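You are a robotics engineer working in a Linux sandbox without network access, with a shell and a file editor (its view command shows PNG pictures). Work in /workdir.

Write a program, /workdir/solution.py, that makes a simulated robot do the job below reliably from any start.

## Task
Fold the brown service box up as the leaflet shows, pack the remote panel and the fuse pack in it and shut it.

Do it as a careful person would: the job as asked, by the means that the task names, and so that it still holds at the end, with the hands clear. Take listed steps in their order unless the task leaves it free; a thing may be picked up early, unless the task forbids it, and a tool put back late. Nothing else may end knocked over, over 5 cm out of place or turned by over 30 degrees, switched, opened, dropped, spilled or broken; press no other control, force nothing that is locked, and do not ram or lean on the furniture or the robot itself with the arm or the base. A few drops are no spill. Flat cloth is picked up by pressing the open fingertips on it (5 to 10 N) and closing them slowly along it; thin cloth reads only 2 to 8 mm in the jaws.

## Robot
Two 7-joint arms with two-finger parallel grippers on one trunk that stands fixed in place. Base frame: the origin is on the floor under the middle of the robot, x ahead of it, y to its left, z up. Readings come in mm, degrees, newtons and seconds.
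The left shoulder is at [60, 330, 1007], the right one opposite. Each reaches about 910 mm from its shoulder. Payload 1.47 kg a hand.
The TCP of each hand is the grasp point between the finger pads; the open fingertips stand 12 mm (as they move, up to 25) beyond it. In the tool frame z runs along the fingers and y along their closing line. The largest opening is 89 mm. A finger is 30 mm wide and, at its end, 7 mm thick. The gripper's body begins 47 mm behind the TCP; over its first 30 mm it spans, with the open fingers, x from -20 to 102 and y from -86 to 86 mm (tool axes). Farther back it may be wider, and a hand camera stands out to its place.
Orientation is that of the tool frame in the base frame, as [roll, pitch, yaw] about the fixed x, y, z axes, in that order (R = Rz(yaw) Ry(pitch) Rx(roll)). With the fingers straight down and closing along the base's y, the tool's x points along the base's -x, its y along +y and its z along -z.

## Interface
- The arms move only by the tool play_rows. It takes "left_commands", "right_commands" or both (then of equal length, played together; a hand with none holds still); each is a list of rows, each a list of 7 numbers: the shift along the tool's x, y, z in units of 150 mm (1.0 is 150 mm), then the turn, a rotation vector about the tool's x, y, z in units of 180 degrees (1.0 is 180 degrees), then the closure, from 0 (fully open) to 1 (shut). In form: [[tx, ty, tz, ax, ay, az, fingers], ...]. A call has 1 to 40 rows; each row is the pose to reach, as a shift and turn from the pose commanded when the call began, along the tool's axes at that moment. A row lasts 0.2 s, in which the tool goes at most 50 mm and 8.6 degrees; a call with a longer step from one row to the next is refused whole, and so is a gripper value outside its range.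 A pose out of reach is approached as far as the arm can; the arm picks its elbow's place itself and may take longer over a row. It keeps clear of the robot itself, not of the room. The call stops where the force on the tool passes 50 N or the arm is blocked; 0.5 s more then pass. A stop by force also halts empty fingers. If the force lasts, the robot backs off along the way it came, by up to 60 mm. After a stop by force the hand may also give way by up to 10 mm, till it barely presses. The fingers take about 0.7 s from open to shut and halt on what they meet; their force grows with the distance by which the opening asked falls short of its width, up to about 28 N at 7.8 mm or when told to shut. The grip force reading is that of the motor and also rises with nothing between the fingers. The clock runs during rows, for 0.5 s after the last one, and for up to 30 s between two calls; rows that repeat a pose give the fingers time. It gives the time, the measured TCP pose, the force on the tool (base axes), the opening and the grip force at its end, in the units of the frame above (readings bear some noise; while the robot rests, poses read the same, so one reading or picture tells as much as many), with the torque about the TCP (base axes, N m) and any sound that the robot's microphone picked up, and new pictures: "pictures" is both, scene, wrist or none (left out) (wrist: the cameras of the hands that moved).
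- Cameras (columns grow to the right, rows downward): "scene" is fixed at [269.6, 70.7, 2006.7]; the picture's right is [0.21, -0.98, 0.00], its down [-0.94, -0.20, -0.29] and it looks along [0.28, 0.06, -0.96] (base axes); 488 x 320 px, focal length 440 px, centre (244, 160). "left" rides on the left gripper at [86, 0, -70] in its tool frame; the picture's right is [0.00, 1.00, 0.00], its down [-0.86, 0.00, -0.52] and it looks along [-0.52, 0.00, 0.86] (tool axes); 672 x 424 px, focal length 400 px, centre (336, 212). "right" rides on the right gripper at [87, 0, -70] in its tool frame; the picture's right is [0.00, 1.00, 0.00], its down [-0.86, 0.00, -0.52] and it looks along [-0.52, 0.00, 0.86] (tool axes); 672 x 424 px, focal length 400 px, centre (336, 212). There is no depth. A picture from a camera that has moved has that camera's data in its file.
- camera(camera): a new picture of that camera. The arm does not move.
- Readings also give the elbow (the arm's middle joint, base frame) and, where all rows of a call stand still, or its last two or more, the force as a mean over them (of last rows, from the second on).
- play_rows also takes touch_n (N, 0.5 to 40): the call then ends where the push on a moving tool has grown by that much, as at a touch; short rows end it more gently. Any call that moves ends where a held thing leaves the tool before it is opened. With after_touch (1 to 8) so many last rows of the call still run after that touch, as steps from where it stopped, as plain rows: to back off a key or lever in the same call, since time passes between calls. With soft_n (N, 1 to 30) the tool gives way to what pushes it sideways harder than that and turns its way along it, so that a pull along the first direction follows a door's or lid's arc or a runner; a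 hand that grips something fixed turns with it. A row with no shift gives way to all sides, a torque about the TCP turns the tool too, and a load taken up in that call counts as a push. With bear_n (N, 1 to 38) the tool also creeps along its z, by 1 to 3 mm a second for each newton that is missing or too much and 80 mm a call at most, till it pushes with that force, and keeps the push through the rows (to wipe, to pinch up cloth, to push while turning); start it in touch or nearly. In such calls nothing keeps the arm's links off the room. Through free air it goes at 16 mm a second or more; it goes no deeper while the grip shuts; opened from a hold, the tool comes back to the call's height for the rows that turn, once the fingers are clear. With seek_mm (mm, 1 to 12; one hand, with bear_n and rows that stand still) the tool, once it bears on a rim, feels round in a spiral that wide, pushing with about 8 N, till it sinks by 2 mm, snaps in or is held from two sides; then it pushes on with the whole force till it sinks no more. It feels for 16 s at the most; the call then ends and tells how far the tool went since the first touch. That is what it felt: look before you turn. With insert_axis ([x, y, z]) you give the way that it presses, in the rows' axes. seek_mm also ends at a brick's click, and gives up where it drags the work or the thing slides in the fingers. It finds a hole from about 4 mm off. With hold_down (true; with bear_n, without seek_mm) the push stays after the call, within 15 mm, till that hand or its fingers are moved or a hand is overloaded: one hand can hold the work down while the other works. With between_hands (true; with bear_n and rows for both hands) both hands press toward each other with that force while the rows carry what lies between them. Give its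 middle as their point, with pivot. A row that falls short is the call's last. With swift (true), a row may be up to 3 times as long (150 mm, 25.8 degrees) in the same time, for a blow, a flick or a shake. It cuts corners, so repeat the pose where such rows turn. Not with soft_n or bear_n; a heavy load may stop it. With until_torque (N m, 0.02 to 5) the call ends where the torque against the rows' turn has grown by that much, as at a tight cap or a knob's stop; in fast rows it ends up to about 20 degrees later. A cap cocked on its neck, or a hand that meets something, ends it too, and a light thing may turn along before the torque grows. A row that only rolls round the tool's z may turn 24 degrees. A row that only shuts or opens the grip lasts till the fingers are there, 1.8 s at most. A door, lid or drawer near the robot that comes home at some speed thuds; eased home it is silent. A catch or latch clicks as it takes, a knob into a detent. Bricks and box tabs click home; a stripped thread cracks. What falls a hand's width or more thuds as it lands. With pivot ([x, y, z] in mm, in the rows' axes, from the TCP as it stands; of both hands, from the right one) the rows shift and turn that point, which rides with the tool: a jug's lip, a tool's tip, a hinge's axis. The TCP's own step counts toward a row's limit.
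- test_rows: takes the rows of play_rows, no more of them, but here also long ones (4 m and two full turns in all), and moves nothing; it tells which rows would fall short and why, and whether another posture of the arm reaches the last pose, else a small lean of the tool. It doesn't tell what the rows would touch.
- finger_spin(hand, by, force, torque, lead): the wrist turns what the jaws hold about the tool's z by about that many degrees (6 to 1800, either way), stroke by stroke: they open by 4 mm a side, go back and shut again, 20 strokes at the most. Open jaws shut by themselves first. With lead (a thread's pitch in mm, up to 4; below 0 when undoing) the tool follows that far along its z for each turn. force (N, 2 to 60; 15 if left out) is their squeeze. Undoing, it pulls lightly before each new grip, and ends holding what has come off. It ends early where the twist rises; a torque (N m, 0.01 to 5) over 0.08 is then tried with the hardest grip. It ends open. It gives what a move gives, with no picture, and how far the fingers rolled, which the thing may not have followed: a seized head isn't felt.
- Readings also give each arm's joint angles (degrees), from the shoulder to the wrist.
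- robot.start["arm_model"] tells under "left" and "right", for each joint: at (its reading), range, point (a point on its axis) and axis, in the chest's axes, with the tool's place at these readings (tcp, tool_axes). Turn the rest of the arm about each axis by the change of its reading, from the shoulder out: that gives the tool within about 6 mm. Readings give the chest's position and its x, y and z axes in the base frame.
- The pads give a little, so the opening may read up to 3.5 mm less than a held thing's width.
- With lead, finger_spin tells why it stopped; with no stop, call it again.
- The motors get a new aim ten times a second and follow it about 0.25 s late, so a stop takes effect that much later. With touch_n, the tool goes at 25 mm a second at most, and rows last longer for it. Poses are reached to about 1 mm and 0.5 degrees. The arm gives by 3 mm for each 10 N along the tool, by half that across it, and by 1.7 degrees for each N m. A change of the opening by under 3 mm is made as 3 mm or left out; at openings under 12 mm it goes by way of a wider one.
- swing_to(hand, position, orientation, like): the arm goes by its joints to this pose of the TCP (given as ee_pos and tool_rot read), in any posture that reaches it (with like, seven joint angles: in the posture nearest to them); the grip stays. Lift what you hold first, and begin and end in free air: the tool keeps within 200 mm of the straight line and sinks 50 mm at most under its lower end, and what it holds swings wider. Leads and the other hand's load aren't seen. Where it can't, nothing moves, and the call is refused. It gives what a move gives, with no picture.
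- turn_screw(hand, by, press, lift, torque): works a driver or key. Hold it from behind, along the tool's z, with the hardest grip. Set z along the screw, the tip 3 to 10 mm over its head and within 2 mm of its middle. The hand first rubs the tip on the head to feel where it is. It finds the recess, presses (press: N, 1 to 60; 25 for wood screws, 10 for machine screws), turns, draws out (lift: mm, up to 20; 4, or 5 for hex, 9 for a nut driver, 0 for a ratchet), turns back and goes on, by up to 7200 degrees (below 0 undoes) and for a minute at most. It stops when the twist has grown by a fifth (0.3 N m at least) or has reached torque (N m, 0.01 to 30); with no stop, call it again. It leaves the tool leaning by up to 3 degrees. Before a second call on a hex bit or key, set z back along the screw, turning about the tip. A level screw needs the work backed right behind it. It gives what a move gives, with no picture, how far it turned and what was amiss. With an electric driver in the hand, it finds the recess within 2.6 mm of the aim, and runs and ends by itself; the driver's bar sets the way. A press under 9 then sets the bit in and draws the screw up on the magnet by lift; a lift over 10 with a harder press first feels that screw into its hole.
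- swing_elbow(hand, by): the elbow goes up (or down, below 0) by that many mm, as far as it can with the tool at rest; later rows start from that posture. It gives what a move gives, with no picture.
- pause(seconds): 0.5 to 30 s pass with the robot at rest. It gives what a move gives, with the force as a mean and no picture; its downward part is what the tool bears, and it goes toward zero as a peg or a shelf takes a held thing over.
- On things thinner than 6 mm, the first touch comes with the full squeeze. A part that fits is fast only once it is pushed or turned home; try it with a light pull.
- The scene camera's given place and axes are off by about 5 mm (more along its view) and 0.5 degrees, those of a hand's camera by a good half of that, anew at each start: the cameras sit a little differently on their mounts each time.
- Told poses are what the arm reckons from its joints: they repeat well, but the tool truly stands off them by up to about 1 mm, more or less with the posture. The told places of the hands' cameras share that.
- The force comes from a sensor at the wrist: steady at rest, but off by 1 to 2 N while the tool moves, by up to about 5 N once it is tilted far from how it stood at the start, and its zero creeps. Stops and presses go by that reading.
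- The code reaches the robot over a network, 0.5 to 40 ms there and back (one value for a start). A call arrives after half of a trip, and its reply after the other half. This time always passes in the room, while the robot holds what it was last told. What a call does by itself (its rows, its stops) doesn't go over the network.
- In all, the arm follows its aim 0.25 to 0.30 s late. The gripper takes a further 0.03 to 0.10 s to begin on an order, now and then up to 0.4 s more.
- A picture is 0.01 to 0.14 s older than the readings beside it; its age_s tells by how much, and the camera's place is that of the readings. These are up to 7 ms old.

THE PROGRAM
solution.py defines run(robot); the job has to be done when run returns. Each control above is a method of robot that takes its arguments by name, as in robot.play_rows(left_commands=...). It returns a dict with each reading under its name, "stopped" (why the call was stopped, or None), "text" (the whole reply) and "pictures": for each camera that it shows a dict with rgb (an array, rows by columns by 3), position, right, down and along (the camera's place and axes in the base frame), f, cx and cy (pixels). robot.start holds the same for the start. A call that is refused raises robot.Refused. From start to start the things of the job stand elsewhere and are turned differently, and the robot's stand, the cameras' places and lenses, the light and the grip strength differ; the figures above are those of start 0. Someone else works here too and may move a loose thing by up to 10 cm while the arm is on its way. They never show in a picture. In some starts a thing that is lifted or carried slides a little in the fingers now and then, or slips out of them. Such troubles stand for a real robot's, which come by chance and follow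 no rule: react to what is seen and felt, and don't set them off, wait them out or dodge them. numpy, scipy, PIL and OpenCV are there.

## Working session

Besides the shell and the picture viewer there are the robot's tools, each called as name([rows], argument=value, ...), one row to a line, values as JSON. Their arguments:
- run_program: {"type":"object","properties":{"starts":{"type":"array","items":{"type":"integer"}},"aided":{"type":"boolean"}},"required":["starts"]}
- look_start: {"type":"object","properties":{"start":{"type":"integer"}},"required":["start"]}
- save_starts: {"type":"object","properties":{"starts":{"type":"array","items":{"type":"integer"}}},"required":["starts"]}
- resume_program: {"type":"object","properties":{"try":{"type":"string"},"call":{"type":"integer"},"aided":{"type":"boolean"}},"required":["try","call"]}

Start 0 reads:
time_s: 0.0
left_ee_pos: [299.3, 651.4, 1080.8]
left_tool_rot: [180.0, 0.0, 180.0]
left_force: [0.0, 0.0, 0.0]
left_ft_torque: [0.0, 0.0, 0.0]
left_grip_width: 88.9
left_grip_force: 0.1
left_joint angles: [-46.1, -15.2, -6.2, 113.9, -1.6, 81.2, 128.2]
left_elbow: [37.2, 315.1, 1302.9]
right_ee_pos: [397.9, -545.5, 1081.5]
right_tool_rot: [179.9, 0.1, -180.0]
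right_force: [0.0, 0.0, 0.0]
right_ft_torque: [0.0, 0.0, 0.0]
right_grip_width: 88.9
right_grip_force: 0.0
right_joint angles: [-35.1, -15.1, 2.1, 113.8, 0.7, 81.3, 146.9]
right_elbow: [40.1, -313.9, 1304.1]
chest position: [-0.1, 0.1, 1006.9]
chest axes: [[1.0, 0.0002, 0.0], [-0.0002, 1.0, 0.0], [0.0, 0.0, 1.0]]
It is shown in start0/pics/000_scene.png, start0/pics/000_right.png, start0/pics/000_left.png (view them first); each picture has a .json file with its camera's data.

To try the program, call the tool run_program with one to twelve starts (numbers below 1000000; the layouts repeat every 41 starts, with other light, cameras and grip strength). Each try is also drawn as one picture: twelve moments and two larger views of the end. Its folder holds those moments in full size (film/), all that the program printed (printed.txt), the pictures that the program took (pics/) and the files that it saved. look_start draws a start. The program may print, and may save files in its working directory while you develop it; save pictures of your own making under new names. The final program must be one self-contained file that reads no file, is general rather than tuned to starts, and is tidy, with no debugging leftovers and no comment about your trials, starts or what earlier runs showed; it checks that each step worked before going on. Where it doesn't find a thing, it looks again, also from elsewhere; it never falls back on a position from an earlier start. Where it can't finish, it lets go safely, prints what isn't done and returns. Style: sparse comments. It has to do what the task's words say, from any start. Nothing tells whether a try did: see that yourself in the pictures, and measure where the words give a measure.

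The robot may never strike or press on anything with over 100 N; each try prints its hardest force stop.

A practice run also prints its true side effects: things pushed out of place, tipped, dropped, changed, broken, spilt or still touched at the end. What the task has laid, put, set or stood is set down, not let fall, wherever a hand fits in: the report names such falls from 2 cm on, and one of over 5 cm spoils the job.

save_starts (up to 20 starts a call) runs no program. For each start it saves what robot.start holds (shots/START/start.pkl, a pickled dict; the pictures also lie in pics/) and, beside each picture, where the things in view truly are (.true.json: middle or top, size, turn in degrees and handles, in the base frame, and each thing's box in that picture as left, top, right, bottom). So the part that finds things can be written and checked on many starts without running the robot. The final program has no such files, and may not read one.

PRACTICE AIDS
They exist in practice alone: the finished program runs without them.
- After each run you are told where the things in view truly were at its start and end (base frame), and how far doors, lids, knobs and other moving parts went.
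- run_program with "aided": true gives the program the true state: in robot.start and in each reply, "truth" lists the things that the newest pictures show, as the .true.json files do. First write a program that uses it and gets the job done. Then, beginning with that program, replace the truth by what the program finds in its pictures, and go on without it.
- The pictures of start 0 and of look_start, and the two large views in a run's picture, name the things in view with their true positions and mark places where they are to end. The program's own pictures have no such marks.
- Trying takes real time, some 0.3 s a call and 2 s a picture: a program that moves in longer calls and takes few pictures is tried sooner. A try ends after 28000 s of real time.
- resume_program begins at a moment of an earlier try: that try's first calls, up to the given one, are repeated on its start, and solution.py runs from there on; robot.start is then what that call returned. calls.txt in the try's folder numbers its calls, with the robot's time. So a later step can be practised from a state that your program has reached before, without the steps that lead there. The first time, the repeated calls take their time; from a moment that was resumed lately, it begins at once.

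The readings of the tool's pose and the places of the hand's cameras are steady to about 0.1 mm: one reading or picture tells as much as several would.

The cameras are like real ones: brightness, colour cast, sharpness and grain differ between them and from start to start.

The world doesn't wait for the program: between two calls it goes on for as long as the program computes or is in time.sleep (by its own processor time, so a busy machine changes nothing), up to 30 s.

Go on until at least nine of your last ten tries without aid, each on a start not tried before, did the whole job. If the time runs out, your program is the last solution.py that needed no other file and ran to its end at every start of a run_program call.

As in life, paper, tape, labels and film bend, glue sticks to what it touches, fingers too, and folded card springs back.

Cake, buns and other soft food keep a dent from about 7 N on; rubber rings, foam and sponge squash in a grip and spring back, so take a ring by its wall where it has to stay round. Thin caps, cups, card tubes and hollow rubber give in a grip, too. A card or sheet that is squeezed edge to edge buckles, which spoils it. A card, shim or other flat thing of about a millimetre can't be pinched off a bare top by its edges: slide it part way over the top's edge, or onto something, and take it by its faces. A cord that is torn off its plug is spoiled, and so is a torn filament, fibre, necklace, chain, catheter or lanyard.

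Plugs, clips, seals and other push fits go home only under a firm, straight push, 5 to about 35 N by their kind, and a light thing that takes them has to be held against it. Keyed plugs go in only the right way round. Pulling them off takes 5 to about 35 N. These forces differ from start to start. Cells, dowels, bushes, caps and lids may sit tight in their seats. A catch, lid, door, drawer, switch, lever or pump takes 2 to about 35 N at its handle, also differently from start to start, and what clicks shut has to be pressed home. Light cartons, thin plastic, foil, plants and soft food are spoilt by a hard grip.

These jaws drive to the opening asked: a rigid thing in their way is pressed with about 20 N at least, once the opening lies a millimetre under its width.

```bash
cd /workdir; ls -laR . | head -50; cat start0/pics/*.json; nproc; free -g; python3 -c "import numpy, scipy, cv2, PIL; print(numpy.__version__, scipy.__version__, cv2.__version__, PIL.__version__)"
```

```text
.:
total 16
drwxr-xr-x  4 agent agent 4096 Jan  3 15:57 .
drwxr-xr-x 22 root  root  4096 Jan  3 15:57 ..
drwxr-xr-x  2 agent agent 4096 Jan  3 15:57 pics
drwxr-xr-x  3 agent agent 4096 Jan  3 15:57 start0

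./pics:
total 8
drwxr-xr-x 2 agent agent 4096 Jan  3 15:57 .
drwxr-xr-x 4 agent agent 4096 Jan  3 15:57 ..

./start0:
total 12
drwxr-xr-x 3 agent agent 4096 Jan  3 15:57 .
drwxr-xr-x 4 agent agent 4096 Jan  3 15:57 ..
drwxr-xr-x 2 agent agent 4096 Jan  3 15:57 pics

./start0/pics:
total 1032
drwxr-xr-x 2 agent agent   4096 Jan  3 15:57 .
drwxr-xr-x 3 agent agent   4096 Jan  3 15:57 ..
-rw-r--r-- 1 agent agent    189 Jan  1  1970 000_left.json
-rw-r--r-- 1 agent agent 376450 Jan  1  1970 000_left.png
-rw-r--r-- 1 agent agent    194 Jan  1  1970 000_right.json
-rw-r--r-- 1 agent agent 411216 Jan  1  1970 000_right.png
-rw-r--r-- 1 agent agent    194 Jan  1  1970 000_scene.json
-rw-r--r-- 1 agent agent 242744 Jan  1  1970 000_scene.png
{"position": [213.4, 650.9, 1150.4], "right": [0.0005, 1.0, 0.0006], "down": [0.856, -0.0008, 0.517], "along": [0.517, 0.0003, -0.856], "f": 400.5, "cx": 336.0, "cy": 212.0, "age_s": 0.127}{"position": [311.0, -545.5, 1151.9], "right": [0.0007, 1.0, 0.0024], "down": [0.8557, -0.0018, 0.5175], "along": [0.5175, 0.0017, -0.8557], "f": 400.5, "cx": 336.0, "cy": 212.0, "age_s": 0.119}{"position": [269.6, 70.7, 2006.7], "right": [0.2078, -0.9782, 0.0], "down": [-0.936, -0.1989, -0.2905], "along": [0.2841, 0.0604, -0.9569], "f": 439.6, "cx": 244.0, "cy": 160.0, "age_s": 0.126}2
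               total        used        free      shared  buff/cache   available
Mem:               3           0           3           0           0           3
Swap:              0           0           0
2.3.5 1.16.1 4.12.0 12.3.0
```

View /workdir/start0/pics/000_scene.png

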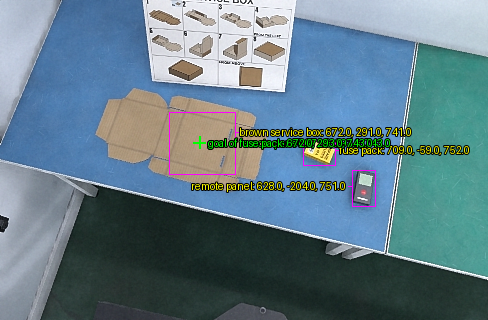

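View /workdir/start0/pics/000_right.png

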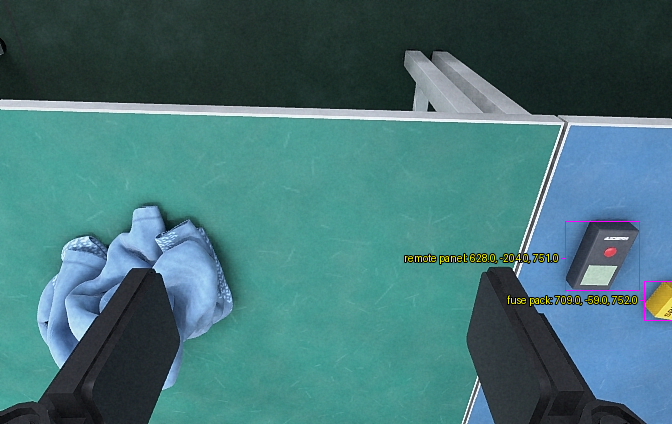

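View /workdir/start0/pics/000_left.png

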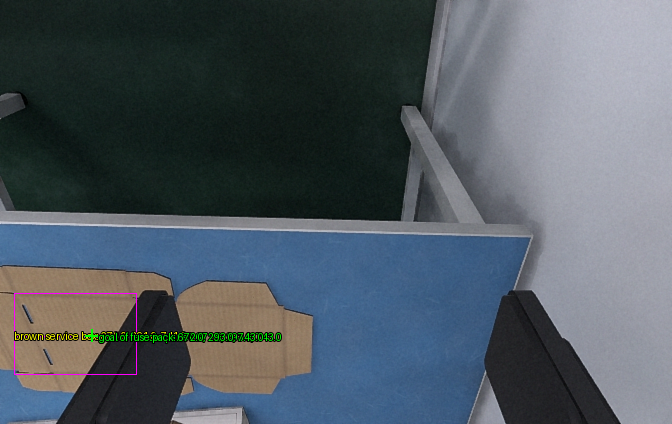

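save_starts(starts=[0,1,2,3,4,5,6,7,8,9,10,11,12,13,14,15,16,17,18,19])

```text
shots/0: start.pkl, pics/000_scene.true.json, pics/000_right.true.json, pics/000_left.true.json
shots/1: start.pkl, pics/000_scene.true.json, pics/000_right.true.json, pics/000_left.true.json
shots/2: start.pkl, pics/000_scene.true.json, pics/000_right.true.json, pics/000_left.true.json
shots/3: start.pkl, pics/000_scene.true.json, pics/000_right.true.json, pics/000_left.true.json
shots/4: start.pkl, pics/000_scene.true.json, pics/000_right.true.json, pics/000_left.true.json
shots/5: start.pkl, pics/000_scene.true.json, pics/000_right.true.json, pics/000_left.true.json
shots/6: start.pkl, pics/000_scene.true.json, pics/000_right.true.json, pics/000_left.true.json
shots/7: start.pkl, pics/000_scene.true.json, pics/000_right.true.json, pics/000_left.true.json
shots/8: start.pkl, pics/000_scene.true.json, pics/000_right.true.json, pics/000_left.true.json
shots/9: start.pkl, pics/000_scene.true.json, pics/000_right.true.json, pics/000_left.true.json
shots/10: start.pkl, pics/000_scene.true.json, pics/000_right.true.json, pics/000_left.true.json
shots/11: start.pkl, pics/000_scene.true.json, pics/000_right.true.json, pics/000_left.true.json
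shots/12: start.pkl, pics/000_scene.true.json, pics/000_right.true.json, pics/000_left.true.json
shots/13: start.pkl, pics/000_scene.true.json, pics/000_right.true.json, pics/000_left.true.json
shots/14: start.pkl, pics/000_scene.true.json, pics/000_right.true.json, pics/000_left.true.json
shots/15: start.pkl, pics/000_scene.true.json, pics/000_right.true.json, pics/000_left.true.json
shots/16: start.pkl, pics/000_scene.true.json, pics/000_right.true.json, pics/000_left.true.json
shots/17: start.pkl, pics/000_scene.true.json, pics/000_right.true.json, pics/000_left.true.json
shots/18: start.pkl, pics/000_scene.true.json, pics/000_right.true.json, pics/000_left.true.json
shots/19: start.pkl, pics/000_scene.true.json, pics/000_right.true.json, pics/000_left.true.json
```

save_starts(starts=[20,21,22,23,24,25,26,27,28,29,30,31,32,33,34,35,36,37,38,39])

```text
shots/20: start.pkl, pics/000_scene.true.json, pics/000_right.true.json, pics/000_left.true.json
shots/21: start.pkl, pics/000_scene.true.json, pics/000_right.true.json, pics/000_left.true.json
shots/22: start.pkl, pics/000_scene.true.json, pics/000_right.true.json, pics/000_left.true.json
shots/23: start.pkl, pics/000_scene.true.json, pics/000_right.true.json, pics/000_left.true.json
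shots/24: start.pkl, pics/000_scene.true.json, pics/000_right.true.json, pics/000_left.true.json
shots/25: start.pkl, pics/000_scene.true.json, pics/000_right.true.json, pics/000_left.true.json
shots/26: start.pkl, pics/000_scene.true.json, pics/000_right.true.json, pics/000_left.true.json
shots/27: start.pkl, pics/000_scene.true.json, pics/000_right.true.json, pics/000_left.true.json
shots/28: start.pkl, pics/000_scene.true.json, pics/000_right.true.json, pics/000_left.true.json
shots/29: start.pkl, pics/000_scene.true.json, pics/000_right.true.json, pics/000_left.true.json
shots/30: start.pkl, pics/000_scene.true.json, pics/000_right.true.json, pics/000_left.true.json
shots/31: start.pkl, pics/000_scene.true.json, pics/000_right.true.json, pics/000_left.true.json
shots/32: start.pkl, pics/000_scene.true.json, pics/000_right.true.json, pics/000_left.true.json
shots/33: start.pkl, pics/000_scene.true.json, pics/000_right.true.json, pics/000_left.true.json
shots/34: start.pkl, pics/000_scene.true.json, pics/000_right.true.json, pics/000_left.true.json
shots/35: start.pkl, pics/000_scene.true.json, pics/000_right.true.json, pics/000_left.true.json
shots/36: start.pkl, pics/000_scene.true.json, pics/000_right.true.json, pics/000_left.true.json
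shots/37: start.pkl, pics/000_scene.true.json, pics/000_right.true.json, pics/000_left.true.json
shots/38: start.pkl, pics/000_scene.true.json, pics/000_right.true.json, pics/000_left.true.json
shots/39: start.pkl, pics/000_scene.true.json, pics/000_right.true.json, pics/000_left.true.json
```

save_starts(starts=[40,41,42])

```text
shots/40: start.pkl, pics/000_scene.true.json, pics/000_right.true.json, pics/000_left.true.json
shots/41: start.pkl, pics/000_scene.true.json, pics/000_right.true.json, pics/000_left.true.json
shots/42: start.pkl, pics/000_scene.true.json, pics/000_right.true.json, pics/000_left.true.json
```

```bash
cd /workdir; ls -R shots/0; cat shots/0/pics/000_scene.true.json; python3 -c "
import pickle
d=pickle.load(open('shots/0/start.pkl','rb'))
for k,v in d.items():
    if k=='pictures':
        for c,p in v.items(): print(c,{kk:(vv if kk!='rgb' else vv.shape) for kk,vv in p.items()})
    else: print(k,':',v)
"
```

```text
shots/0:
pics
start.pkl

shots/0/pics:
000_left.json
000_left.png
000_left.true.json
000_right.json
000_right.png
000_right.true.json
000_scene.json
000_scene.png
000_scene.true.json
{"time_s": 0.0, "things": [{"name": "brown service box", "centre": [672.0, 291.0, 741.0], "size": [163.0, 163.0, 3.0], "yaw": -3.0, "tilt": 0, "foot_top_z": [740.0, 743.0], "box": [169, 112, 235, 174]}, {"name": "remote panel", "centre": [628.0, -204.0, 751.0], "size": [50.0, 96.0, 22.0], "yaw": -92.0, "tilt": 0, "foot_top_z": [740.0, 762.0], "box": [352, 170, 375, 206]}, {"name": "brown service box inside", "top": [672.0, 293.0, 743.0], "size": [136.0, 126.0], "yaw": -3.0}, {"name": "fuse pack", "centre": [709.0, -59.0, 752.0], "size": [46.0, 80.0, 24.0], "yaw": 168.0, "tilt": 0, "foot_top_z": [740.0, 764.0], "box": [303, 140, 335, 165]}]}stopped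 : None
text : time_s: 0.0
left_ee_pos: [299.3, 651.4, 1080.8]
left_tool_rot: [180.0, 0.0, 180.0]
left_force: [0.0, 0.0, 0.0]
left_ft_torque: [0.0, 0.0, 0.0]
left_grip_width: 88.9
left_grip_force: 0.1
left_joint angles: [-46.1, -15.2, -6.2, 113.9, -1.6, 81.2, 128.2]
left_elbow: [37.2, 315.1, 1302.9]
right_ee_pos: [397.9, -545.5, 1081.5]
right_tool_rot: [179.9, 0.1, -180.0]
right_force: [0.0, 0.0, 0.0]
right_ft_torque: [0.0, 0.0, 0.0]
right_grip_width: 88.9
right_grip_force: 0.0
right_joint angles: [-35.1, -15.1, 2.1, 113.8, 0.7, 81.3, 146.9]
right_elbow: [40.1, -313.9, 1304.1]
chest position: [-0.1, 0.1, 1006.9]
chest axes: [[1.0, 0.0002, 0.0], [-0.0002, 1.0, 0.0], [0.0, 0.0, 1.0]]
time_s : 0.0
left_ee_pos : [299.3, 651.4, 1080.8]
left_tool_rot : [180.0, 0.0, 180.0]
left_force : [0.0, 0.0, 0.0]
left_ft_torque : [0.0, 0.0, 0.0]
left_grip_width : 88.9
left_grip_force : 0.1
left_joint angles : [-46.1, -15.2, -6.2, 113.9, -1.6, 81.2, 128.2]
left_elbow : [37.2, 315.1, 1302.9]
right_ee_pos : [397.9, -545.5, 1081.5]
right_tool_rot : [179.9, 0.1, -180.0]
right_force : [0.0, 0.0, 0.0]
right_ft_torque : [0.0, 0.0, 0.0]
right_grip_width : 88.9
right_grip_force : 0.0
right_joint angles : [-35.1, -15.1, 2.1, 113.8, 0.7, 81.3, 146.9]
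right_elbow : [40.1, -313.9, 1304.1]
chest position : [-0.1, 0.1, 1006.9]
chest axes : [[1.0, 0.0002, 0.0], [-0.0002, 1.0, 0.0], [0.0, 0.0, 1.0]]
scene {'position': array([ 269.6,   70.7, 2006.7]), 'right': array([ 0.2078, -0.9782,  0.    ]), 'down': array([-0.936 , -0.1989, -0.2905]), 'along': array([ 0.2841,  0.0604, -0.9569]), 'f': 439.6, 'cx': 244.0, 'cy': 160.0, 'age_s': 0.126, 'rgb': (320, 488, 3)}
right {'position': array([ 311. , -545.5, 1151.9]), 'right': array([7.0e-04, 1.0e+00, 2.4e-03]), 'down': array([ 0.8557, -0.0018,  0.5175]), 'along': array([ 0.5175,  0.0017, -0.8557]), 'f': 400.5, 'cx': 336.0, 'cy': 212.0, 'age_s': 0.119, 'rgb': (424, 672, 3)}
left {'position': array([ 213.4,  650.9, 1150.4]), 'right': array([5.e-04, 1.e+00, 6.e-04]), 'down': array([ 8.56e-01, -8.00e-04,  5.17e-01]), 'along': array([ 5.17e-01,  3.00e-04, -8.56e-01]), 'f': 400.5, 'cx': 336.0, 'cy': 212.0, 'age_s': 0.127, 'rgb': (424, 672, 3)}
arm_model : {'left': {'at': [-46.08, -15.21, -6.23, 113.92, -1.6, 81.19, 128.18], 'range': [[-175.0, 175.0], [-116.0, 118.0], [-175.0, 175.0], [-3.0, 181.0], [-175.0, 175.0], [-95.0, 178.0], [-175.0, 175.0]], 'point': [[60.0, 330.0, 0.0], [60.0, 330.0, 0.0], [6.7, 274.6, 282.7], [37.5, 314.9, 296.4], [252.2, 591.7, 320.6], [252.2, 591.7, 320.6], [299.3, 651.4, 223.6]], 'axis': [[0.0, 0.0, -1.0], [-0.7203, 0.6937, 0.0], [0.182, 0.189, -0.965], [-0.7886, 0.6142, -0.0285], [-0.6107, -0.777, 0.1529], [-0.7863, 0.6178, -0.0009], [-0.0008, 0.0003, 1.0]], 'slides': [False, False, False, False, False, False, False], 'tcp': [299.4, 651.3, 73.8], 'tool_axes': [[-1.0, -0.0005, -0.0008], [-0.0005, 1.0, -0.0003], [0.0008, -0.0003, -1.0]]}, 'right': {'at': [-35.06, -15.14, 2.09, 113.85, 0.66, 81.28, 146.85], 'range': [[-175.0, 175.0], [-116.0, 118.0], [-175.0, 175.0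], [-3.0, 181.0], [-175.0, 175.0], [-95.0, 178.0], [-175.0, 175.0]], 'point': [[60.0, -330.0, 0.0], [60.0, -330.0, 0.0], [-2.7, -286.0, 282.8], [39.9, -313.6, 296.5], [333.7, -504.4, 321.3], [333.7, -504.4, 321.3], [397.4, -545.8, 224.3]], 'axis': [[0.0, 0.0, 1.0], [0.5745, 0.8185, 0.0], [-0.2138, 0.1501, 0.9653], [0.5453, 0.8382, -0.0095], [0.8278, -0.5402, -0.1515], [0.5467, 0.8373, 0.0018], [0.001, 0.0015, -1.0]], 'slides': [False, False, False, False, False, False, False], 'tcp': [397.6, -545.6, 74.5], 'tool_axes': [[-1.0, -0.0001, -0.001], [-0.0001, 1.0, 0.0015], [0.001, 0.0015, -1.0]]}}
```

```bash
cd /workdir; python3 -c "
import json,pickle
import numpy as np
from PIL import Image, ImageDraw
ims=[]
for s in range(43):
    t=json.load(open(f'shots/{s}/pics/000_scene.true.json'))
    d=pickle.load(open(f'shots/{s}/start.pkl','rb'))
    print(s,[(x['name'][:12],x.get('centre',x.get('top')),x['size'],x['yaw']) for x in t['things']], d['chest position'] if 'chest position' in d else '')
    im=Image.fromarray(d['scene']['rgb'] if 'scene' in d else d['pictures']['scene']['rgb'])
    ImageDraw.Draw(im).text((5,5),str(s),fill=(255,255,0))
    ims.append(im)
for k in range(0,43,12):
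    M=Image.new('RGB',(488*4,320*3))
    for i,im in enumerate(ims[k:k+12]): M.paste(im,(488*(i%4),320*(i//4)))
    M.save(f'/tmp/m{k}.png')
"
```

```text
0 [('brown servic', [672.0, 291.0, 741.0], [163.0, 163.0, 3.0], -3.0), ('remote panel', [628.0, -204.0, 751.0], [50.0, 96.0, 22.0], -92.0), ('brown servic', [672.0, 293.0, 743.0], [136.0, 126.0], -3.0), ('fuse pack', [709.0, -59.0, 752.0], [46.0, 80.0, 24.0], 168.0)] [-0.1, 0.1, 1006.9]Traceback (most recent call last):
  File "<string>", line 9, in <module>
    print(s,[(x['name'][:12],x.get('centre',x.get('top')),x['size'],x['yaw']) for x in t['things']], d['chest position'] if 'chest position' in d else '')
                                                          ~^^^^^^^^
KeyError: 'size'
```

```bash
cd /workdir; python3 -c "
import json,pickle
import numpy as np
from PIL import Image, ImageDraw
ims=[]
for s in range(43):
    t=json.load(open(f'shots/{s}/pics/000_scene.true.json'))
    d=pickle.load(open(f'shots/{s}/start.pkl','rb'))
    print(s,[(x['name'][:26],x.get('centre',x.get('top')),x.get('size'),x.get('yaw')) for x in t['things']])
    im=Image.fromarray(d['pictures']['scene']['rgb'])
    ImageDraw.Draw(im).text((5,5),str(s),fill=(255,255,0))
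    ims.append(im)
for k in range(0,43,12):
    M=Image.new('RGB',(488*4,320*3))
    for i,im in enumerate(ims[k:k+12]): M.paste(im,(488*(i%4),320*(i//4)))
    M.save(f'/tmp/m{k}.png')
"; cat shots/1/pics/000_scene.true.json
```

```text
0 [('brown service box', [672.0, 291.0, 741.0], [163.0, 163.0, 3.0], -3.0), ('remote panel', [628.0, -204.0, 751.0], [50.0, 96.0, 22.0], -92.0), ('brown service box inside', [672.0, 293.0, 743.0], [136.0, 126.0], -3.0), ('fuse pack', [709.0, -59.0, 752.0], [46.0, 80.0, 24.0], 168.0)]
1 [('brown service box', [579.0, 245.0, 741.0], [163.0, 163.0, 3.0], 167.0), ('remote panel', [720.0, -93.0, 751.0], [50.0, 96.0, 22.0], 113.0), ('brown service box inside', [579.0, 243.0, 743.0], [136.0, 126.0], 167.0), ('fuse pack', [763.0, -191.0, 752.0], [46.0, 80.0, 24.0], 123.0), ('brown service box right si', [475.0, 268.0, 741.0], None, None), ('brown service box right ba', [452.0, 165.0, 741.0], None, None), ('brown service box back wal', [555.0, 141.0, 741.0], None, None), ('brown service box right fr', [500.0, 373.0, 741.0], None, None), ('brown service box right li', [438.0, 61.0, 741.0], None, None), ('brown service box front wa', [603.0, 348.0, 741.0], None, None), ('brown service box lid', [533.0, 43.0, 741.0], None, None), ('brown service box wall top', [609.0, 375.0, 741.0], None, None), ('brown service box left sid', [682.0, 221.0, 741.0], None, None), ('brown service box left bac', [659.0, 118.0, 741.0], None, None), ('brown service box inner wa', [615.0, 402.0, 741.0], None, None), ('brown service box left lid', [625.0, 18.0, 741.0], None, None)]
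2 [('brown service box', [571.0, 145.0, 741.0], [163.0, 163.0, 3.0], 124.0), ('remote panel', [496.0, -325.0, 751.0], [50.0, 96.0, 22.0], -48.0), ('brown service box inside', [570.0, 144.0, 743.0], [136.0, 126.0], 124.0), ('fuse pack', [651.0, -345.0, 752.0], [46.0, 80.0, 24.0], 171.0), ('brown service box back wal', [483.0, 86.0, 741.0], None, None), ('brown service box right ba', [425.0, 174.0, 741.0], None, None), ('brown service box lid', [399.0, 30.0, 741.0], None, None), ('brown service box right li', [343.0, 108.0, 741.0], None, None), ('brown service box right si', [512.0, 233.0, 741.0], None, None), ('brown service box left bac', [542.0, -2.0, 741.0], None, None), ('brown service box left lid', [449.0, -52.0, 741.0], None, None), ('brown service box lid flap', [319.0, -24.0, 741.0], None, None), ('brown service box left sid', [630.0, 56.0, 741.0], None, None), ('brown service box front wa', [660.0, 204.0, 741.0], None, None), ('brown service box right fr', [602.0, 292.0, 741.0], None, None), ('brown service box wall top', [683.0, 219.0, 741.0], None, None)]
3 [('brown service box', [613.0, 243.0, 741.0], [163.0, 163.0, 3.0], 160.0), ('remote panel', [488.0, -159.0, 751.0], [50.0, 96.0, 22.0], -142.0), ('brown service box inside', [612.0, 242.0, 743.0], [136.0, 126.0], 160.0), ('fuse pack', [631.0, -222.0, 752.0], [46.0, 80.0, 24.0], -57.0), ('brown service box right ba', [476.0, 181.0, 741.0], None, None), ('brown service box right li', [449.0, 79.0, 741.0], None, None), ('brown service box right si', [513.0, 280.0, 741.0], None, None), ('brown service box lid flap', [507.0, -42.0, 741.0], None, None), ('brown service box back wal', [576.0, 144.0, 741.0], None, None), ('brown service box lid', [540.0, 49.0, 741.0], None, None), ('brown service box right fr', [551.0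, 381.0, 741.0], None, None), ('brown service box left lid', [629.0, 12.0, 741.0], None, None), ('brown service box left bac', [675.0, 107.0, 741.0], None, None), ('brown service box front wa', [650.0, 343.0, 741.0], None, None), ('brown service box left sid', [712.0, 206.0, 741.0], None, None), ('brown service box wall top', [659.0, 369.0, 741.0], None, None)]
4 [('brown service box', [610.0, 245.0, 741.0], [163.0, 163.0, 3.0], 6.0), ('remote panel', [637.0, -42.0, 751.0], [50.0, 96.0, 22.0], 18.0), ('brown service box inside', [610.0, 246.0, 743.0], [136.0, 126.0], 6.0), ('fuse pack', [637.0, -169.0, 752.0], [46.0, 80.0, 24.0], -40.0), ('brown service box left sid', [505.0, 233.0, 741.0], None, None), ('brown service box left fro', [517.0, 126.0, 741.0], None, None), ('brown service box left bac', [493.0, 338.0, 741.0], None, None), ('brown service box inner wa', [629.0, 84.0, 741.0], None, None), ('brown service box wall top', [626.0, 111.0, 741.0], None, None), ('brown service box front wa', [622.0, 139.0, 741.0], None, None), ('brown service box back wal', [598.0, 350.0, 741.0], None, None), ('brown service box left lid', [491.0, 443.0, 741.0], None, None), ('brown service box lid', [587.0, 451.0, 741.0], None, None), ('brown service box right si', [716.0, 257.0, 741.0], None, None), ('brown service box right fr', [728.0, 150.0, 741.0], None, None)]
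5 [('brown service box', [531.0, 207.0, 741.0], [163.0, 163.0, 3.0], -22.0), ('remote panel', [574.0, -144.0, 751.0], [50.0, 96.0, 22.0], 80.0), ('brown service box inside', [531.0, 209.0, 743.0], [136.0, 126.0], -22.0), ('fuse pack', [699.0, -72.0, 752.0], [46.0, 80.0, 24.0], 73.0), ('brown service box left sid', [432.0, 246.0, 741.0], None, None), ('brown service box inner wa', [471.0, 57.0, 741.0], None, None), ('brown service box left fro', [392.0, 146.0, 741.0], None, None), ('brown service box left bac', [471.0, 344.0, 741.0], None, None), ('brown service box wall top', [481.0, 82.0, 741.0], None, None), ('brown service box front wa', [491.0, 108.0, 741.0], None, None), ('brown service box right fr', [590.0, 68.0, 741.0], None, None), ('brown service box back wal', [570.0, 306.0, 741.0], None, None), ('brown service box left lid', [519.0, 438.0, 741.0], None, None), ('brown service box lid', [607.0, 400.0, 741.0], None, None), ('brown service box right si', [629.0, 168.0, 741.0], None, None), ('brown service box right ba', [668.0, 266.0, 741.0], None, None)]
6 [('brown service box', [619.0, 156.0, 741.0], [163.0, 163.0, 3.0], -154.0), ('remote panel', [671.0, -224.0, 751.0], [50.0, 96.0, 22.0], 124.0), ('brown service box inside', [620.0, 154.0, 743.0], [136.0, 126.0], -154.0), ('fuse pack', [558.0, -133.0, 752.0], [46.0, 80.0, 24.0], -80.0), ('brown service box right fr', [477.0, 206.0, 741.0], None, None), ('brown service box right si', [524.0, 109.0, 741.0], None, None), ('brown service box front wa', [573.0, 251.0, 741.0], None, None), ('brown service box wall top', [561.0, 276.0, 741.0], None, None), ('brown service box right li', [625.0, -76.0, 741.0], None, None), ('brown service box right ba', [570.0, 14.0, 741.0], None, None), ('brown service box inner wa',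 [549.0, 301.0, 741.0], None, None), ('brown service box back wal', [666.0, 60.0, 741.0], None, None), ('brown service box left fro', [668.0, 299.0, 741.0], None, None), ('brown service box lid', [710.0, -31.0, 741.0], None, None), ('brown service box left sid', [715.0, 202.0, 741.0], None, None), ('brown service box lid flap', [752.0, -118.0, 741.0], None, None)]
7 [('brown service box', [482.0, 155.0, 741.0], [163.0, 163.0, 3.0], -22.0), ('remote panel', [427.0, -153.0, 751.0], [50.0, 96.0, 22.0], 132.0), ('brown service box inside', [483.0, 156.0, 743.0], [136.0, 126.0], -22.0), ('fuse pack', [576.0, -157.0, 752.0], [46.0, 80.0, 24.0], -150.0), ('brown service box back wal', [523.0, 253.0, 741.0], None, None), ('brown service box left sid', [384.0, 195.0, 741.0], None, None), ('brown service box left bac', [425.0, 293.0, 741.0], None, None), ('brown service box right si', [581.0, 114.0, 741.0], None, None), ('brown service box right ba', [621.0, 212.0, 741.0], None, None), ('brown service box front wa', [442.0, 56.0, 741.0], None, None), ('brown service box wall top', [431.0, 30.0, 741.0], None, None), ('brown service box left fro', [343.0, 96.0, 741.0], None, None), ('brown service box lid', [561.0, 346.0, 741.0], None, None), ('brown service box right fr', [539.0, 15.0, 741.0], None, None), ('brown service box left lid', [474.0, 386.0, 741.0], None, None), ('brown service box inner wa', [421.0, 5.0, 741.0], None, None)]
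8 [('brown service box', [507.0, 157.0, 741.0], [163.0, 163.0, 3.0], 137.0), ('remote panel', [432.0, -261.0, 751.0], [50.0, 96.0, 22.0], -55.0), ('brown service box inside', [505.0, 155.0, 743.0], [136.0, 126.0], 137.0), ('fuse pack', [665.0, -299.0, 752.0], [46.0, 80.0, 24.0], 110.0), ('brown service box right si', [429.0, 229.0, 741.0], None, None), ('brown service box right ba', [357.0, 151.0, 741.0], None, None), ('brown service box back wal', [434.0, 79.0, 741.0], None, None), ('brown service box right fr', [502.0, 307.0, 741.0], None, None), ('brown service box front wa', [579.0, 235.0, 741.0], None, None), ('brown service box wall top', [598.0, 255.0, 741.0], None, None), ('brown service box lid', [366.0, 5.0, 741.0], None, None), ('brown service box left sid', [584.0, 84.0, 741.0], None, None), ('brown service box inner wa', [616.0, 275.0, 741.0], None, None), ('brown service box left bac', [512.0, 7.0, 741.0], None, None), ('brown service box left fro', [657.0, 163.0, 741.0], None, None), ('brown service box left lid', [434.0, -63.0, 741.0], None, None)]
9 [('brown service box', [636.0, 322.0, 741.0], [163.0, 163.0, 3.0], -173.0), ('remote panel', [482.0, -133.0, 751.0], [50.0, 96.0, 22.0], 160.0), ('brown service box inside', [636.0, 321.0, 743.0], [136.0, 126.0], -173.0), ('fuse pack', [615.0, -83.0, 752.0], [46.0, 80.0, 24.0], -35.0), ('brown service box right si', [530.0, 310.0, 741.0], None, None), ('brown service box right fr', [518.0, 417.0, 741.0], None, None), ('brown service box right ba', [543.0, 205.0, 741.0], None, None), ('brown service box front wa', [624.0, 428.0, 741.0], None, None), ('brown service box back wal', [648.0, 217.0, 741.0], None, None), ('brown service box wall top', [620.0, 456.0, 741.0], None, None), ('brown service box inner wa',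 [617.0, 483.0, 741.0], None, None), ('brown service box right li', [564.0, 102.0, 741.0], None, None), ('brown service box lid flap', [670.0, 21.0, 741.0], None, None), ('brown service box left sid', [741.0, 334.0, 741.0], None, None), ('brown service box lid', [659.0, 116.0, 741.0], None, None), ('brown service box left fro', [729.0, 441.0, 741.0], None, None)]
10 [('brown service box', [496.0, 208.0, 741.0], [163.0, 163.0, 3.0], 14.0), ('remote panel', [544.0, -89.0, 751.0], [50.0, 96.0, 22.0], 30.0), ('brown service box inside', [495.0, 209.0, 743.0], [136.0, 126.0], 14.0), ('fuse pack', [684.0, -92.0, 752.0], [46.0, 80.0, 24.0], -42.0), ('brown service box back wal', [469.0, 311.0, 741.0], None, None), ('brown service box left bac', [367.0, 284.0, 741.0], None, None), ('brown service box left sid', [393.0, 181.0, 741.0], None, None), ('brown service box right ba', [572.0, 337.0, 741.0], None, None), ('brown service box right si', [599.0, 234.0, 741.0], None, None), ('brown service box lid', [444.0, 409.0, 741.0], None, None), ('brown service box left lid', [350.0, 388.0, 741.0], None, None), ('brown service box inner wa', [536.0, 51.0, 741.0], None, None), ('brown service box front wa', [522.0, 105.0, 741.0], None, None), ('brown service box right li', [536.0, 436.0, 741.0], None, None), ('brown service box left fro', [420.0, 77.0, 741.0], None, None), ('brown service box wall top', [529.0, 78.0, 741.0], None, None)]
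11 [('brown service box', [622.0, 153.0, 741.0], [163.0, 163.0, 3.0], -3.0), ('remote panel', [632.0, -161.0, 751.0], [50.0, 96.0, 22.0], -147.0), ('brown service box inside', [622.0, 154.0, 743.0], [136.0, 126.0], -3.0), ('brown service box left bac', [522.0, 264.0, 741.0], None, None), ('brown service box left sid', [516.0, 158.0, 741.0], None, None), ('brown service box left lid', [538.0, 368.0, 741.0], None, None), ('brown service box back wal', [628.0, 259.0, 741.0], None, None), ('brown service box left fro', [511.0, 51.0, 741.0], None, None), ('brown service box lid', [633.0, 360.0, 741.0], None, None), ('brown service box front wa', [616.0, 46.0, 741.0], None, None), ('brown service box lid flap', [639.0, 456.0, 741.0], None, None), ('brown service box wall top', [615.0, 19.0, 741.0], None, None), ('brown service box right ba', [734.0, 252.0, 741.0], None, None), ('brown service box right si', [728.0, 147.0, 741.0], None, None), ('brown service box right li', [729.0, 358.0, 741.0], None, None), ('brown service box inner wa', [613.0, -9.0, 741.0], None, None)]
12 [('brown service box', [562.0, 251.0, 741.0], [163.0, 163.0, 3.0], 166.0), ('remote panel', [586.0, -258.0, 751.0], [50.0, 96.0, 22.0], -132.0), ('brown service box inside', [562.0, 249.0, 743.0], [136.0, 126.0], 166.0), ('fuse pack', [640.0, -145.0, 752.0], [46.0, 80.0, 24.0], 174.0), ('brown service box right si', [459.0, 276.0, 741.0], None, None), ('brown service box right ba', [434.0, 174.0, 741.0], None, None), ('brown service box back wal', [537.0, 148.0, 741.0], None, None), ('brown service box right fr', [486.0, 381.0, 741.0], None, None), ('brown service box right li', [419.0, 70.0, 741.0], None, None), ('brown service box front wa', [588.0, 354.0, 741.0], None, None), ('brown service box lid',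 [512.0, 50.0, 741.0], None, None), ('brown service box wall top', [595.0, 381.0, 741.0], None, None), ('brown service box left sid', [665.0, 225.0, 741.0], None, None), ('brown service box left bac', [640.0, 123.0, 741.0], None, None), ('brown service box lid flap', [489.0, -44.0, 741.0], None, None), ('brown service box inner wa', [602.0, 408.0, 741.0], None, None)]
13 [('brown service box', [578.0, 218.0, 741.0], [163.0, 163.0, 3.0], 157.0), ('remote panel', [819.0, -68.0, 751.0], [50.0, 96.0, 22.0], -108.0), ('brown service box inside', [577.0, 217.0, 743.0], [136.0, 126.0], 157.0), ('fuse pack', [643.0, -58.0, 752.0], [46.0, 80.0, 24.0], -35.0), ('brown service box right si', [480.0, 260.0, 741.0], None, None), ('brown service box right fr', [522.0, 359.0, 741.0], None, None), ('brown service box front wa', [620.0, 316.0, 741.0], None, None), ('brown service box wall top', [630.0, 342.0, 741.0], None, None), ('brown service box right ba', [439.0, 162.0, 741.0], None, None), ('brown service box inner wa', [641.0, 367.0, 741.0], None, None), ('brown service box back wal', [537.0, 120.0, 741.0], None, None), ('brown service box left sid', [676.0, 177.0, 741.0], None, None), ('brown service box left fro', [718.0, 276.0, 741.0], None, None), ('brown service box right li', [408.0, 62.0, 741.0], None, None), ('brown service box left bac', [634.0, 80.0, 741.0], None, None), ('brown service box lid', [497.0, 27.0, 741.0], None, None)]
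14 [('brown service box', [554.0, 414.0, 741.0], [163.0, 163.0, 3.0], 15.0), ('remote panel', [530.0, 4.0, 751.0], [50.0, 96.0, 22.0], -49.0), ('brown service box inside', [554.0, 416.0, 743.0], [136.0, 126.0], 15.0), ('fuse pack', [700.0, 125.0, 752.0], [46.0, 80.0, 24.0], 176.0), ('brown service box left bac', [425.0, 490.0, 741.0], None, None), ('brown service box left sid', [452.0, 387.0, 741.0], None, None), ('brown service box back wal', [528.0, 517.0, 741.0], None, None), ('brown service box left lid', [409.0, 594.0, 741.0], None, None), ('brown service box lid', [502.0, 615.0, 741.0], None, None), ('brown service box left fro', [479.0, 283.0, 741.0], None, None), ('brown service box front wa', [581.0, 311.0, 741.0], None, None), ('brown service box right ba', [630.0, 543.0, 741.0], None, None), ('brown service box right si', [657.0, 441.0, 741.0], None, None), ('brown service box wall top', [588.0, 284.0, 741.0], None, None), ('brown service box right li', [594.0, 642.0, 741.0], None, None), ('brown service box inner wa', [595.0, 258.0, 741.0], None, None)]
< truncated lines 16-33 >
...ervice box left fro', [546.0, 135.0, 741.0], None, None), ('brown service box right ba', [608.0, 430.0, 741.0], None, None), ('brown service box front wa', [635.0, 194.0, 741.0], None, None), ('brown service box right si', [666.0, 341.0, 741.0], None, None), ('brown service box right li', [543.0, 512.0, 741.0], None, None), ('brown service box lid flap', [412.0, 538.0, 741.0], None, None), ('brown service box wall top', [650.0, 171.0, 741.0], None, None)]
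33 [('brown service box', [593.0, 294.0, 741.0], [163.0, 163.0, 3.0], 41.0), ('remote panel', [608.0, -90.0, 751.0], [50.0, 96.0, 22.0], -88.0), ('brown service box inside', [592.0, 296.0, 743.0], [136.0, 126.0], 41.0), ('fuse pack', [622.0, 38.0, 752.0], [46.0, 80.0, 24.0], 60.0), ('brown service box left bac', [444.0, 305.0, 741.0], None, None), ('brown service box left lid', [383.0, 391.0, 741.0], None, None), ('brown service box left sid', [513.0, 225.0, 741.0], None, None), ('brown service box back wal', [524.0, 375.0, 741.0], None, None), ('brown service box lid', [458.0, 451.0, 741.0], None, None), ('brown service box lid flap', [395.0, 524.0, 741.0], None, None), ('brown service box left fro', [583.0, 144.0, 741.0], None, None), ('brown service box right ba', [604.0, 444.0, 741.0], None, None), ('brown service box right li', [528.0, 516.0, 741.0], None, None), ('brown service box front wa', [663.0, 214.0, 741.0], None, None), ('brown service box right si', [674.0, 364.0, 741.0], None, None), ('brown service box wall top', [681.0, 193.0, 741.0], None, None)]
34 [('brown service box', [606.0, 359.0, 741.0], [163.0, 163.0, 3.0], 1.0), ('remote panel', [745.0, 83.0, 751.0], [50.0, 96.0, 22.0], -38.0), ('brown service box inside', [606.0, 360.0, 743.0], [136.0, 126.0], 1.0), ('fuse pack', [618.0, 53.0, 752.0], [46.0, 80.0, 24.0], -25.0), ('brown service box left bac', [498.0, 462.0, 741.0], None, None), ('brown service box left sid', [500.0, 357.0, 741.0], None, None), ('brown service box back wal', [604.0, 465.0, 741.0], None, None), ('brown service box left lid', [506.0, 567.0, 741.0], None, None), ('brown service box left fro', [502.0, 249.0, 741.0], None, None), ('brown service box lid', [602.0, 566.0, 741.0], None, None), ('brown service box front wa', [608.0, 252.0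, 741.0], None, None), ('brown service box right ba', [710.0, 466.0, 741.0], None, None), ('brown service box wall top', [609.0, 225.0, 741.0], None, None), ('brown service box right si', [712.0, 361.0, 741.0], None, None), ('brown service box lid flap', [600.0, 662.0, 741.0], None, None), ('brown service box right li', [698.0, 571.0, 741.0], None, None)]
35 [('brown service box', [626.0, 433.0, 741.0], [163.0, 163.0, 3.0], -1.0), ('remote panel', [701.0, 93.0, 751.0], [50.0, 96.0, 22.0], 150.0), ('brown service box inside', [626.0, 435.0, 743.0], [136.0, 126.0], -1.0), ('fuse pack', [569.0, -14.0, 752.0], [46.0, 80.0, 24.0], -133.0), ('brown service box left fro', [518.0, 328.0, 741.0], None, None), ('brown service box left sid', [520.0, 435.0, 741.0], None, None), ('brown service box front wa', [624.0, 327.0, 741.0], None, None), ('brown service box wall top', [624.0, 299.0, 741.0], None, None), ('brown service box left bac', [522.0, 541.0, 741.0], None, None), ('brown service box inner wa', [623.0, 272.0, 741.0], None, None), ('brown service box back wal', [628.0, 540.0, 741.0], None, None), ('brown service box right fr', [730.0, 324.0, 741.0], None, None), ('brown service box left lid', [533.0, 645.0, 741.0], None, None), ('brown service box right si', [732.0, 432.0, 741.0], None, None)]
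36 [('brown service box', [452.0, 127.0, 741.0], [163.0, 163.0, 3.0], 177.0), ('remote panel', [647.0, -295.0, 751.0], [50.0, 96.0, 22.0], -159.0), ('brown service box inside', [452.0, 125.0, 743.0], [136.0, 126.0], 177.0), ('fuse pack', [499.0, -296.0, 752.0], [46.0, 80.0, 24.0], -73.0), ('brown service box lid flap', [437.0, -176.0, 741.0], None, None), ('brown service box front wa', [457.0, 233.0, 741.0], None, None), ('brown service box right si', [346.0, 132.0, 741.0], None, None), ('brown service box wall top', [459.0, 261.0, 741.0], None, None), ('brown service box left sid', [558.0, 122.0, 741.0], None, None), ('brown service box right fr', [351.0, 240.0, 741.0], None, None), ('brown service box back wal', [447.0, 21.0, 741.0], None, None), ('brown service box inner wa', [460.0, 289.0, 741.0], None, None), ('brown service box left fro', [563.0, 229.0, 741.0], None, None), ('brown service box right ba', [341.0, 27.0, 741.0], None, None), ('brown service box left lid', [537.0, -88.0, 741.0], None, None), ('brown service box left bac', [553.0, 16.0, 741.0], None, None)]
37 [('brown service box', [552.0, 75.0, 741.0], [163.0, 163.0, 3.0], 12.0), ('remote panel', [585.0, -242.0, 751.0], [50.0, 96.0, 22.0], 118.0), ('brown service box inside', [551.0, 77.0, 743.0], [136.0, 126.0], 12.0), ('fuse pack', [838.0, -244.0, 752.0], [46.0, 80.0, 24.0], 172.0), ('brown service box left fro', [469.0, -51.0, 741.0], None, None), ('brown service box left bac', [427.0, 158.0, 741.0], None, None), ('brown service box back wal', [530.0, 179.0, 741.0], None, None), ('brown service box left sid', [448.0, 54.0, 741.0], None, None), ('brown service box left lid', [416.0, 262.0, 741.0], None, None), ('brown service box inner wa', [584.0, -83.0, 741.0], None, None), ('brown service box wall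 top', [579.0, -56.0, 741.0], None, None), ('brown service box lid', [510.0, 278.0, 741.0], None, None), ('brown service box front wa', [573.0, -29.0, 741.0], None, None), ('brown service box right ba', [634.0, 200.0, 741.0], None, None), ('brown service box right li', [604.0, 301.0, 741.0], None, None), ('brown service box lid flap', [491.0, 373.0, 741.0], None, None)]
38 [('brown service box', [559.0, 132.0, 741.0], [163.0, 163.0, 3.0], -4.0), ('remote panel', [511.0, -135.0, 751.0], [50.0, 96.0, 22.0], 101.0), ('brown service box inside', [559.0, 133.0, 743.0], [136.0, 126.0], -4.0), ('fuse pack', [682.0, -108.0, 752.0], [46.0, 80.0, 24.0], -10.0), ('brown service box left bac', [460.0, 244.0, 741.0], None, None), ('brown service box left sid', [453.0, 138.0, 741.0], None, None), ('brown service box back wal', [566.0, 238.0, 741.0], None, None), ('brown service box left lid', [477.0, 348.0, 741.0], None, None), ('brown service box lid', [573.0, 338.0, 741.0], None, None), ('brown service box left fro', [446.0, 31.0, 741.0], None, None), ('brown service box inner wa', [549.0, -30.0, 741.0], None, None), ('brown service box wall top', [551.0, -2.0, 741.0], None, None), ('brown service box right ba', [672.0, 230.0, 741.0], None, None), ('brown service box front wa', [552.0, 26.0, 741.0], None, None), ('brown service box right si', [665.0, 125.0, 741.0], None, None), ('brown service box lid flap', [579.0, 435.0, 741.0], None, None)]
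39 [('brown service box', [593.0, 161.0, 741.0], [163.0, 163.0, 3.0], 25.0), ('remote panel', [489.0, -273.0, 751.0], [50.0, 96.0, 22.0], 108.0), ('brown service box inside', [592.0, 162.0, 743.0], [136.0, 126.0], 25.0), ('fuse pack', [591.0, -147.0, 752.0], [46.0, 80.0, 24.0], 161.0), ('brown service box left bac', [452.0, 212.0, 741.0], None, None), ('brown service box left sid', [496.0, 116.0, 741.0], None, None), ('brown service box left lid', [417.0, 312.0, 741.0], None, None), ('brown service box back wal', [548.0, 257.0, 741.0], None, None), ('brown service box left fro', [541.0, 19.0, 741.0], None, None), ('brown service box lid', [506.0, 349.0, 741.0], None, None), ('brown service box front wa', [637.0, 64.0, 741.0], None, None), ('brown service box right ba', [645.0, 301.0, 741.0], None, None), ('brown service box wall top', [649.0, 39.0, 741.0], None, None), ('brown service box right si', [689.0, 205.0, 741.0], None, None), ('brown service box lid flap', [465.0, 436.0, 741.0], None, None), ('brown service box right li', [592.0, 392.0, 741.0], None, None)]
40 [('brown service box', [580.0, 190.0, 741.0], [163.0, 163.0, 3.0], -32.0), ('remote panel', [600.0, -40.0, 751.0], [50.0, 96.0, 22.0], 106.0), ('brown service box inside', [581.0, 191.0, 743.0], [136.0, 126.0], -32.0), ('fuse pack', [700.0, -103.0, 752.0], [46.0, 80.0, 24.0], 171.0), ('brown service box left bac', [545.0, 335.0, 741.0], None, None), ('brown service box left lid', [608.0, 419.0, 741.0], None, None), ('brown service box left sid', [489.0, 245.0, 741.0], None, None), ('brown service box back wal', [635.0, 280.0, 741.0], None, None), ('brown service box inner wa', [495.0, 52.0, 741.0], None, None), ('brown service box lid', [688.0, 366.0, 741.0], None, None), ('brown service box right fr', [614.0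, 43.0, 741.0], None, None), ('brown service box wall top', [510.0, 75.0, 741.0], None, None), ('brown service box front wa', [524.0, 99.0, 741.0], None, None), ('brown service box lid flap', [739.0, 448.0, 741.0], None, None), ('brown service box left fro', [433.0, 154.0, 741.0], None, None), ('brown service box right ba', [725.0, 224.0, 741.0], None, None)]
41 [('brown service box', [672.0, 291.0, 741.0], [163.0, 163.0, 3.0], -3.0), ('remote panel', [628.0, -204.0, 751.0], [50.0, 96.0, 22.0], -92.0), ('brown service box inside', [672.0, 293.0, 743.0], [136.0, 126.0], -3.0), ('fuse pack', [709.0, -59.0, 752.0], [46.0, 80.0, 24.0], 168.0), ('brown service box left sid', [566.0, 296.0, 741.0], None, None), ('brown service box left fro', [561.0, 189.0, 741.0], None, None), ('brown service box left bac', [572.0, 402.0, 741.0], None, None), ('brown service box front wa', [667.0, 185.0, 741.0], None, None), ('brown service box wall top', [666.0, 157.0, 741.0], None, None), ('brown service box back wal', [678.0, 397.0, 741.0], None, None), ('brown service box inner wa', [664.0, 129.0, 741.0], None, None), ('brown service box left lid', [587.0, 506.0, 741.0], None, None), ('brown service box lid', [683.0, 498.0, 741.0], None, None), ('brown service box right si', [778.0, 286.0, 741.0], None, None), ('brown service box right fr', [773.0, 178.0, 741.0], None, None)]
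42 [('brown service box', [579.0, 244.0, 741.0], [163.0, 163.0, 3.0], 167.0), ('remote panel', [720.0, -93.0, 751.0], [50.0, 96.0, 22.0], 113.0), ('brown service box inside', [579.0, 243.0, 743.0], [136.0, 126.0], 167.0), ('fuse pack', [763.0, -191.0, 752.0], [46.0, 80.0, 24.0], 123.0), ('brown service box right ba', [452.0, 165.0, 741.0], None, None), ('brown service box right si', [476.0, 268.0, 741.0], None, None), ('brown service box right li', [438.0, 61.0, 741.0], None, None), ('brown service box back wal', [555.0, 141.0, 741.0], None, None), ('brown service box right fr', [500.0, 373.0, 741.0], None, None), ('brown service box lid', [533.0, 42.0, 741.0], None, None), ('brown service box front wa', [603.0, 348.0, 741.0], None, None), ('brown service box left bac', [659.0, 118.0, 741.0], None, None), ('brown service box wall top', [609.0, 375.0, 741.0], None, None), ('brown service box left sid', [682.0, 221.0, 741.0], None, None), ('brown service box lid flap', [511.0, -52.0, 741.0], None, None), ('brown service box left lid', [625.0, 18.0, 741.0], None, None)]
{"time_s": 0.0, "things": [{"name": "brown service box", "centre": [579.0, 245.0, 741.0], "size": [163.0, 163.0, 3.0], "yaw": 167.0, "tilt": 0, "foot_top_z": [740.0, 743.0], "box": [194, 147, 250, 183]}, {"name": "remote panel", "centre": [720.0, -93.0, 751.0], "size": [50.0, 96.0, 22.0], "yaw": 113.0, "tilt": 0, "foot_top_z": [740.0, 762.0], "box": [285, 218, 325, 251]}, {"name": "brown service box inside", "top": [579.0, 243.0, 743.0], "size": [136.0, 126.0], "yaw": 167.0}, {"name": "fuse pack", "centre": [763.0, -191.0, 752.0], "size": [46.0, 80.0, 24.0], "yaw": 123.0, "tilt": 0, "foot_top_z": [740.0, 764.0], "box": [319, 243, 354, 279]}, {"name": "brown service box right side", "centre": [475.0, 268.0, 741.0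], "moves": "turns", "axis": [0.22, 0.97, 0.0], "pivot": [500.0, 263.0, 741.0], "now": -0.0, "shut_open": [90.0, 0.0], "box": [178, 149, 197, 182]}, {"name": "brown service box right back ear", "centre": [452.0, 165.0, 741.0], "handles": [[451.0, 144.0, 741.0]], "moves": "turns", "axis": [-0.97, 0.22, 0.0], "pivot": [457.0, 192.0, 741.0], "now": 0.0, "shut_open": [90.0, 0.0], "box": [178, 182, 194, 196]}, {"name": "brown service box back wall", "centre": [555.0, 141.0, 741.0], "moves": "turns", "axis": [-0.97, 0.22, 0.0], "pivot": [561.0, 165.0, 741.0], "now": -0.0, "shut_open": [90.0, 0.0], "box": [194, 181, 251, 195]}, {"name": "brown service box right front ear", "centre": [500.0, 373.0, 741.0], "handles": [[509.0, 394.0, 741.0]], "moves": "turns", "axis": [0.97, -0.22, 0.0], "pivot": [492.0, 345.0, 741.0], "now": -0.0, "shut_open": [90.0, 0.0], "box": [182, 137, 197, 149]}, {"name": "brown service box right lid wing", "centre": [438.0, 61.0, 741.0], "handles": [[422.0, 53.0, 741.0]], "moves": "turns", "axis": [0.22, 0.97, 0.0], "pivot": [457.0, 60.0, 741.0], "now": 0.0, "shut_open": [90.0, 0.0], "box": [177, 196, 195, 234]}, {"name": "brown service box front wall", "centre": [603.0, 348.0, 741.0], "moves": "turns", "axis": [0.97, -0.22, 0.0], "pivot": [597.0, 324.0, 741.0], "now": -0.0, "shut_open": [90.0, 0.0], "box": [197, 138, 248, 148]}, {"name": "brown service box lid", "centre": [533.0, 43.0, 741.0], "moves": "turns", "axis": [-0.97, 0.22, 0.0], "pivot": [550.0, 117.0, 741.0], "now": 0.0, "shut_open": [90.0, 0.0], "box": [192, 193, 252, 236]}, {"name": "brown service box wall top", "centre": [609.0, 375.0, 741.0], "moves": "turns", "axis": [0.97, -0.22, 0.0], "pivot": [608.0, 372.0, 741.0], "now": -0.0, "shut_open": [90.0, 0.0], "box": [199, 137, 246, 139]}, {"name":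 "brown service box left side", "centre": [682.0, 221.0, 741.0], "moves": "turns", "axis": [-0.22, -0.97, 0.0], "pivot": [658.0, 226.0, 741.0], "now": -0.0, "shut_open": [90.0, 0.0], "box": [248, 147, 266, 181]}, {"name": "brown service box left back ear", "centre": [659.0, 118.0, 741.0], "handles": [[644.0, 100.0, 741.0]], "moves": "turns", "axis": [-0.97, 0.22, 0.0], "pivot": [665.0, 144.0, 741.0], "now": 0.0, "shut_open": [90.0, 0.0], "box": [251, 180, 267, 194]}, {"name": "brown service box inner wall", "centre": [615.0, 402.0, 741.0], "handles": [[619.0, 418.0, 741.0]], "moves": "turns", "axis": [0.97, -0.22, 0.0], "pivot": [610.0, 379.0, 741.0], "now": 0.0, "shut_open": [90.0, 0.0], "box": [199, 128, 246, 138]}, {"name": "brown service box left lid wing", "centre": [625.0, 18.0, 741.0], "handles": [[636.0, 4.0, 741.0]], "moves": "turns", "axis": [-0.22, -0.97, 0.0], "pivot": [608.0, 25.0, 741.0], "now": 0.0, "shut_open": [90.0, 0.0], "box": [249, 194, 267, 232]}]}
```

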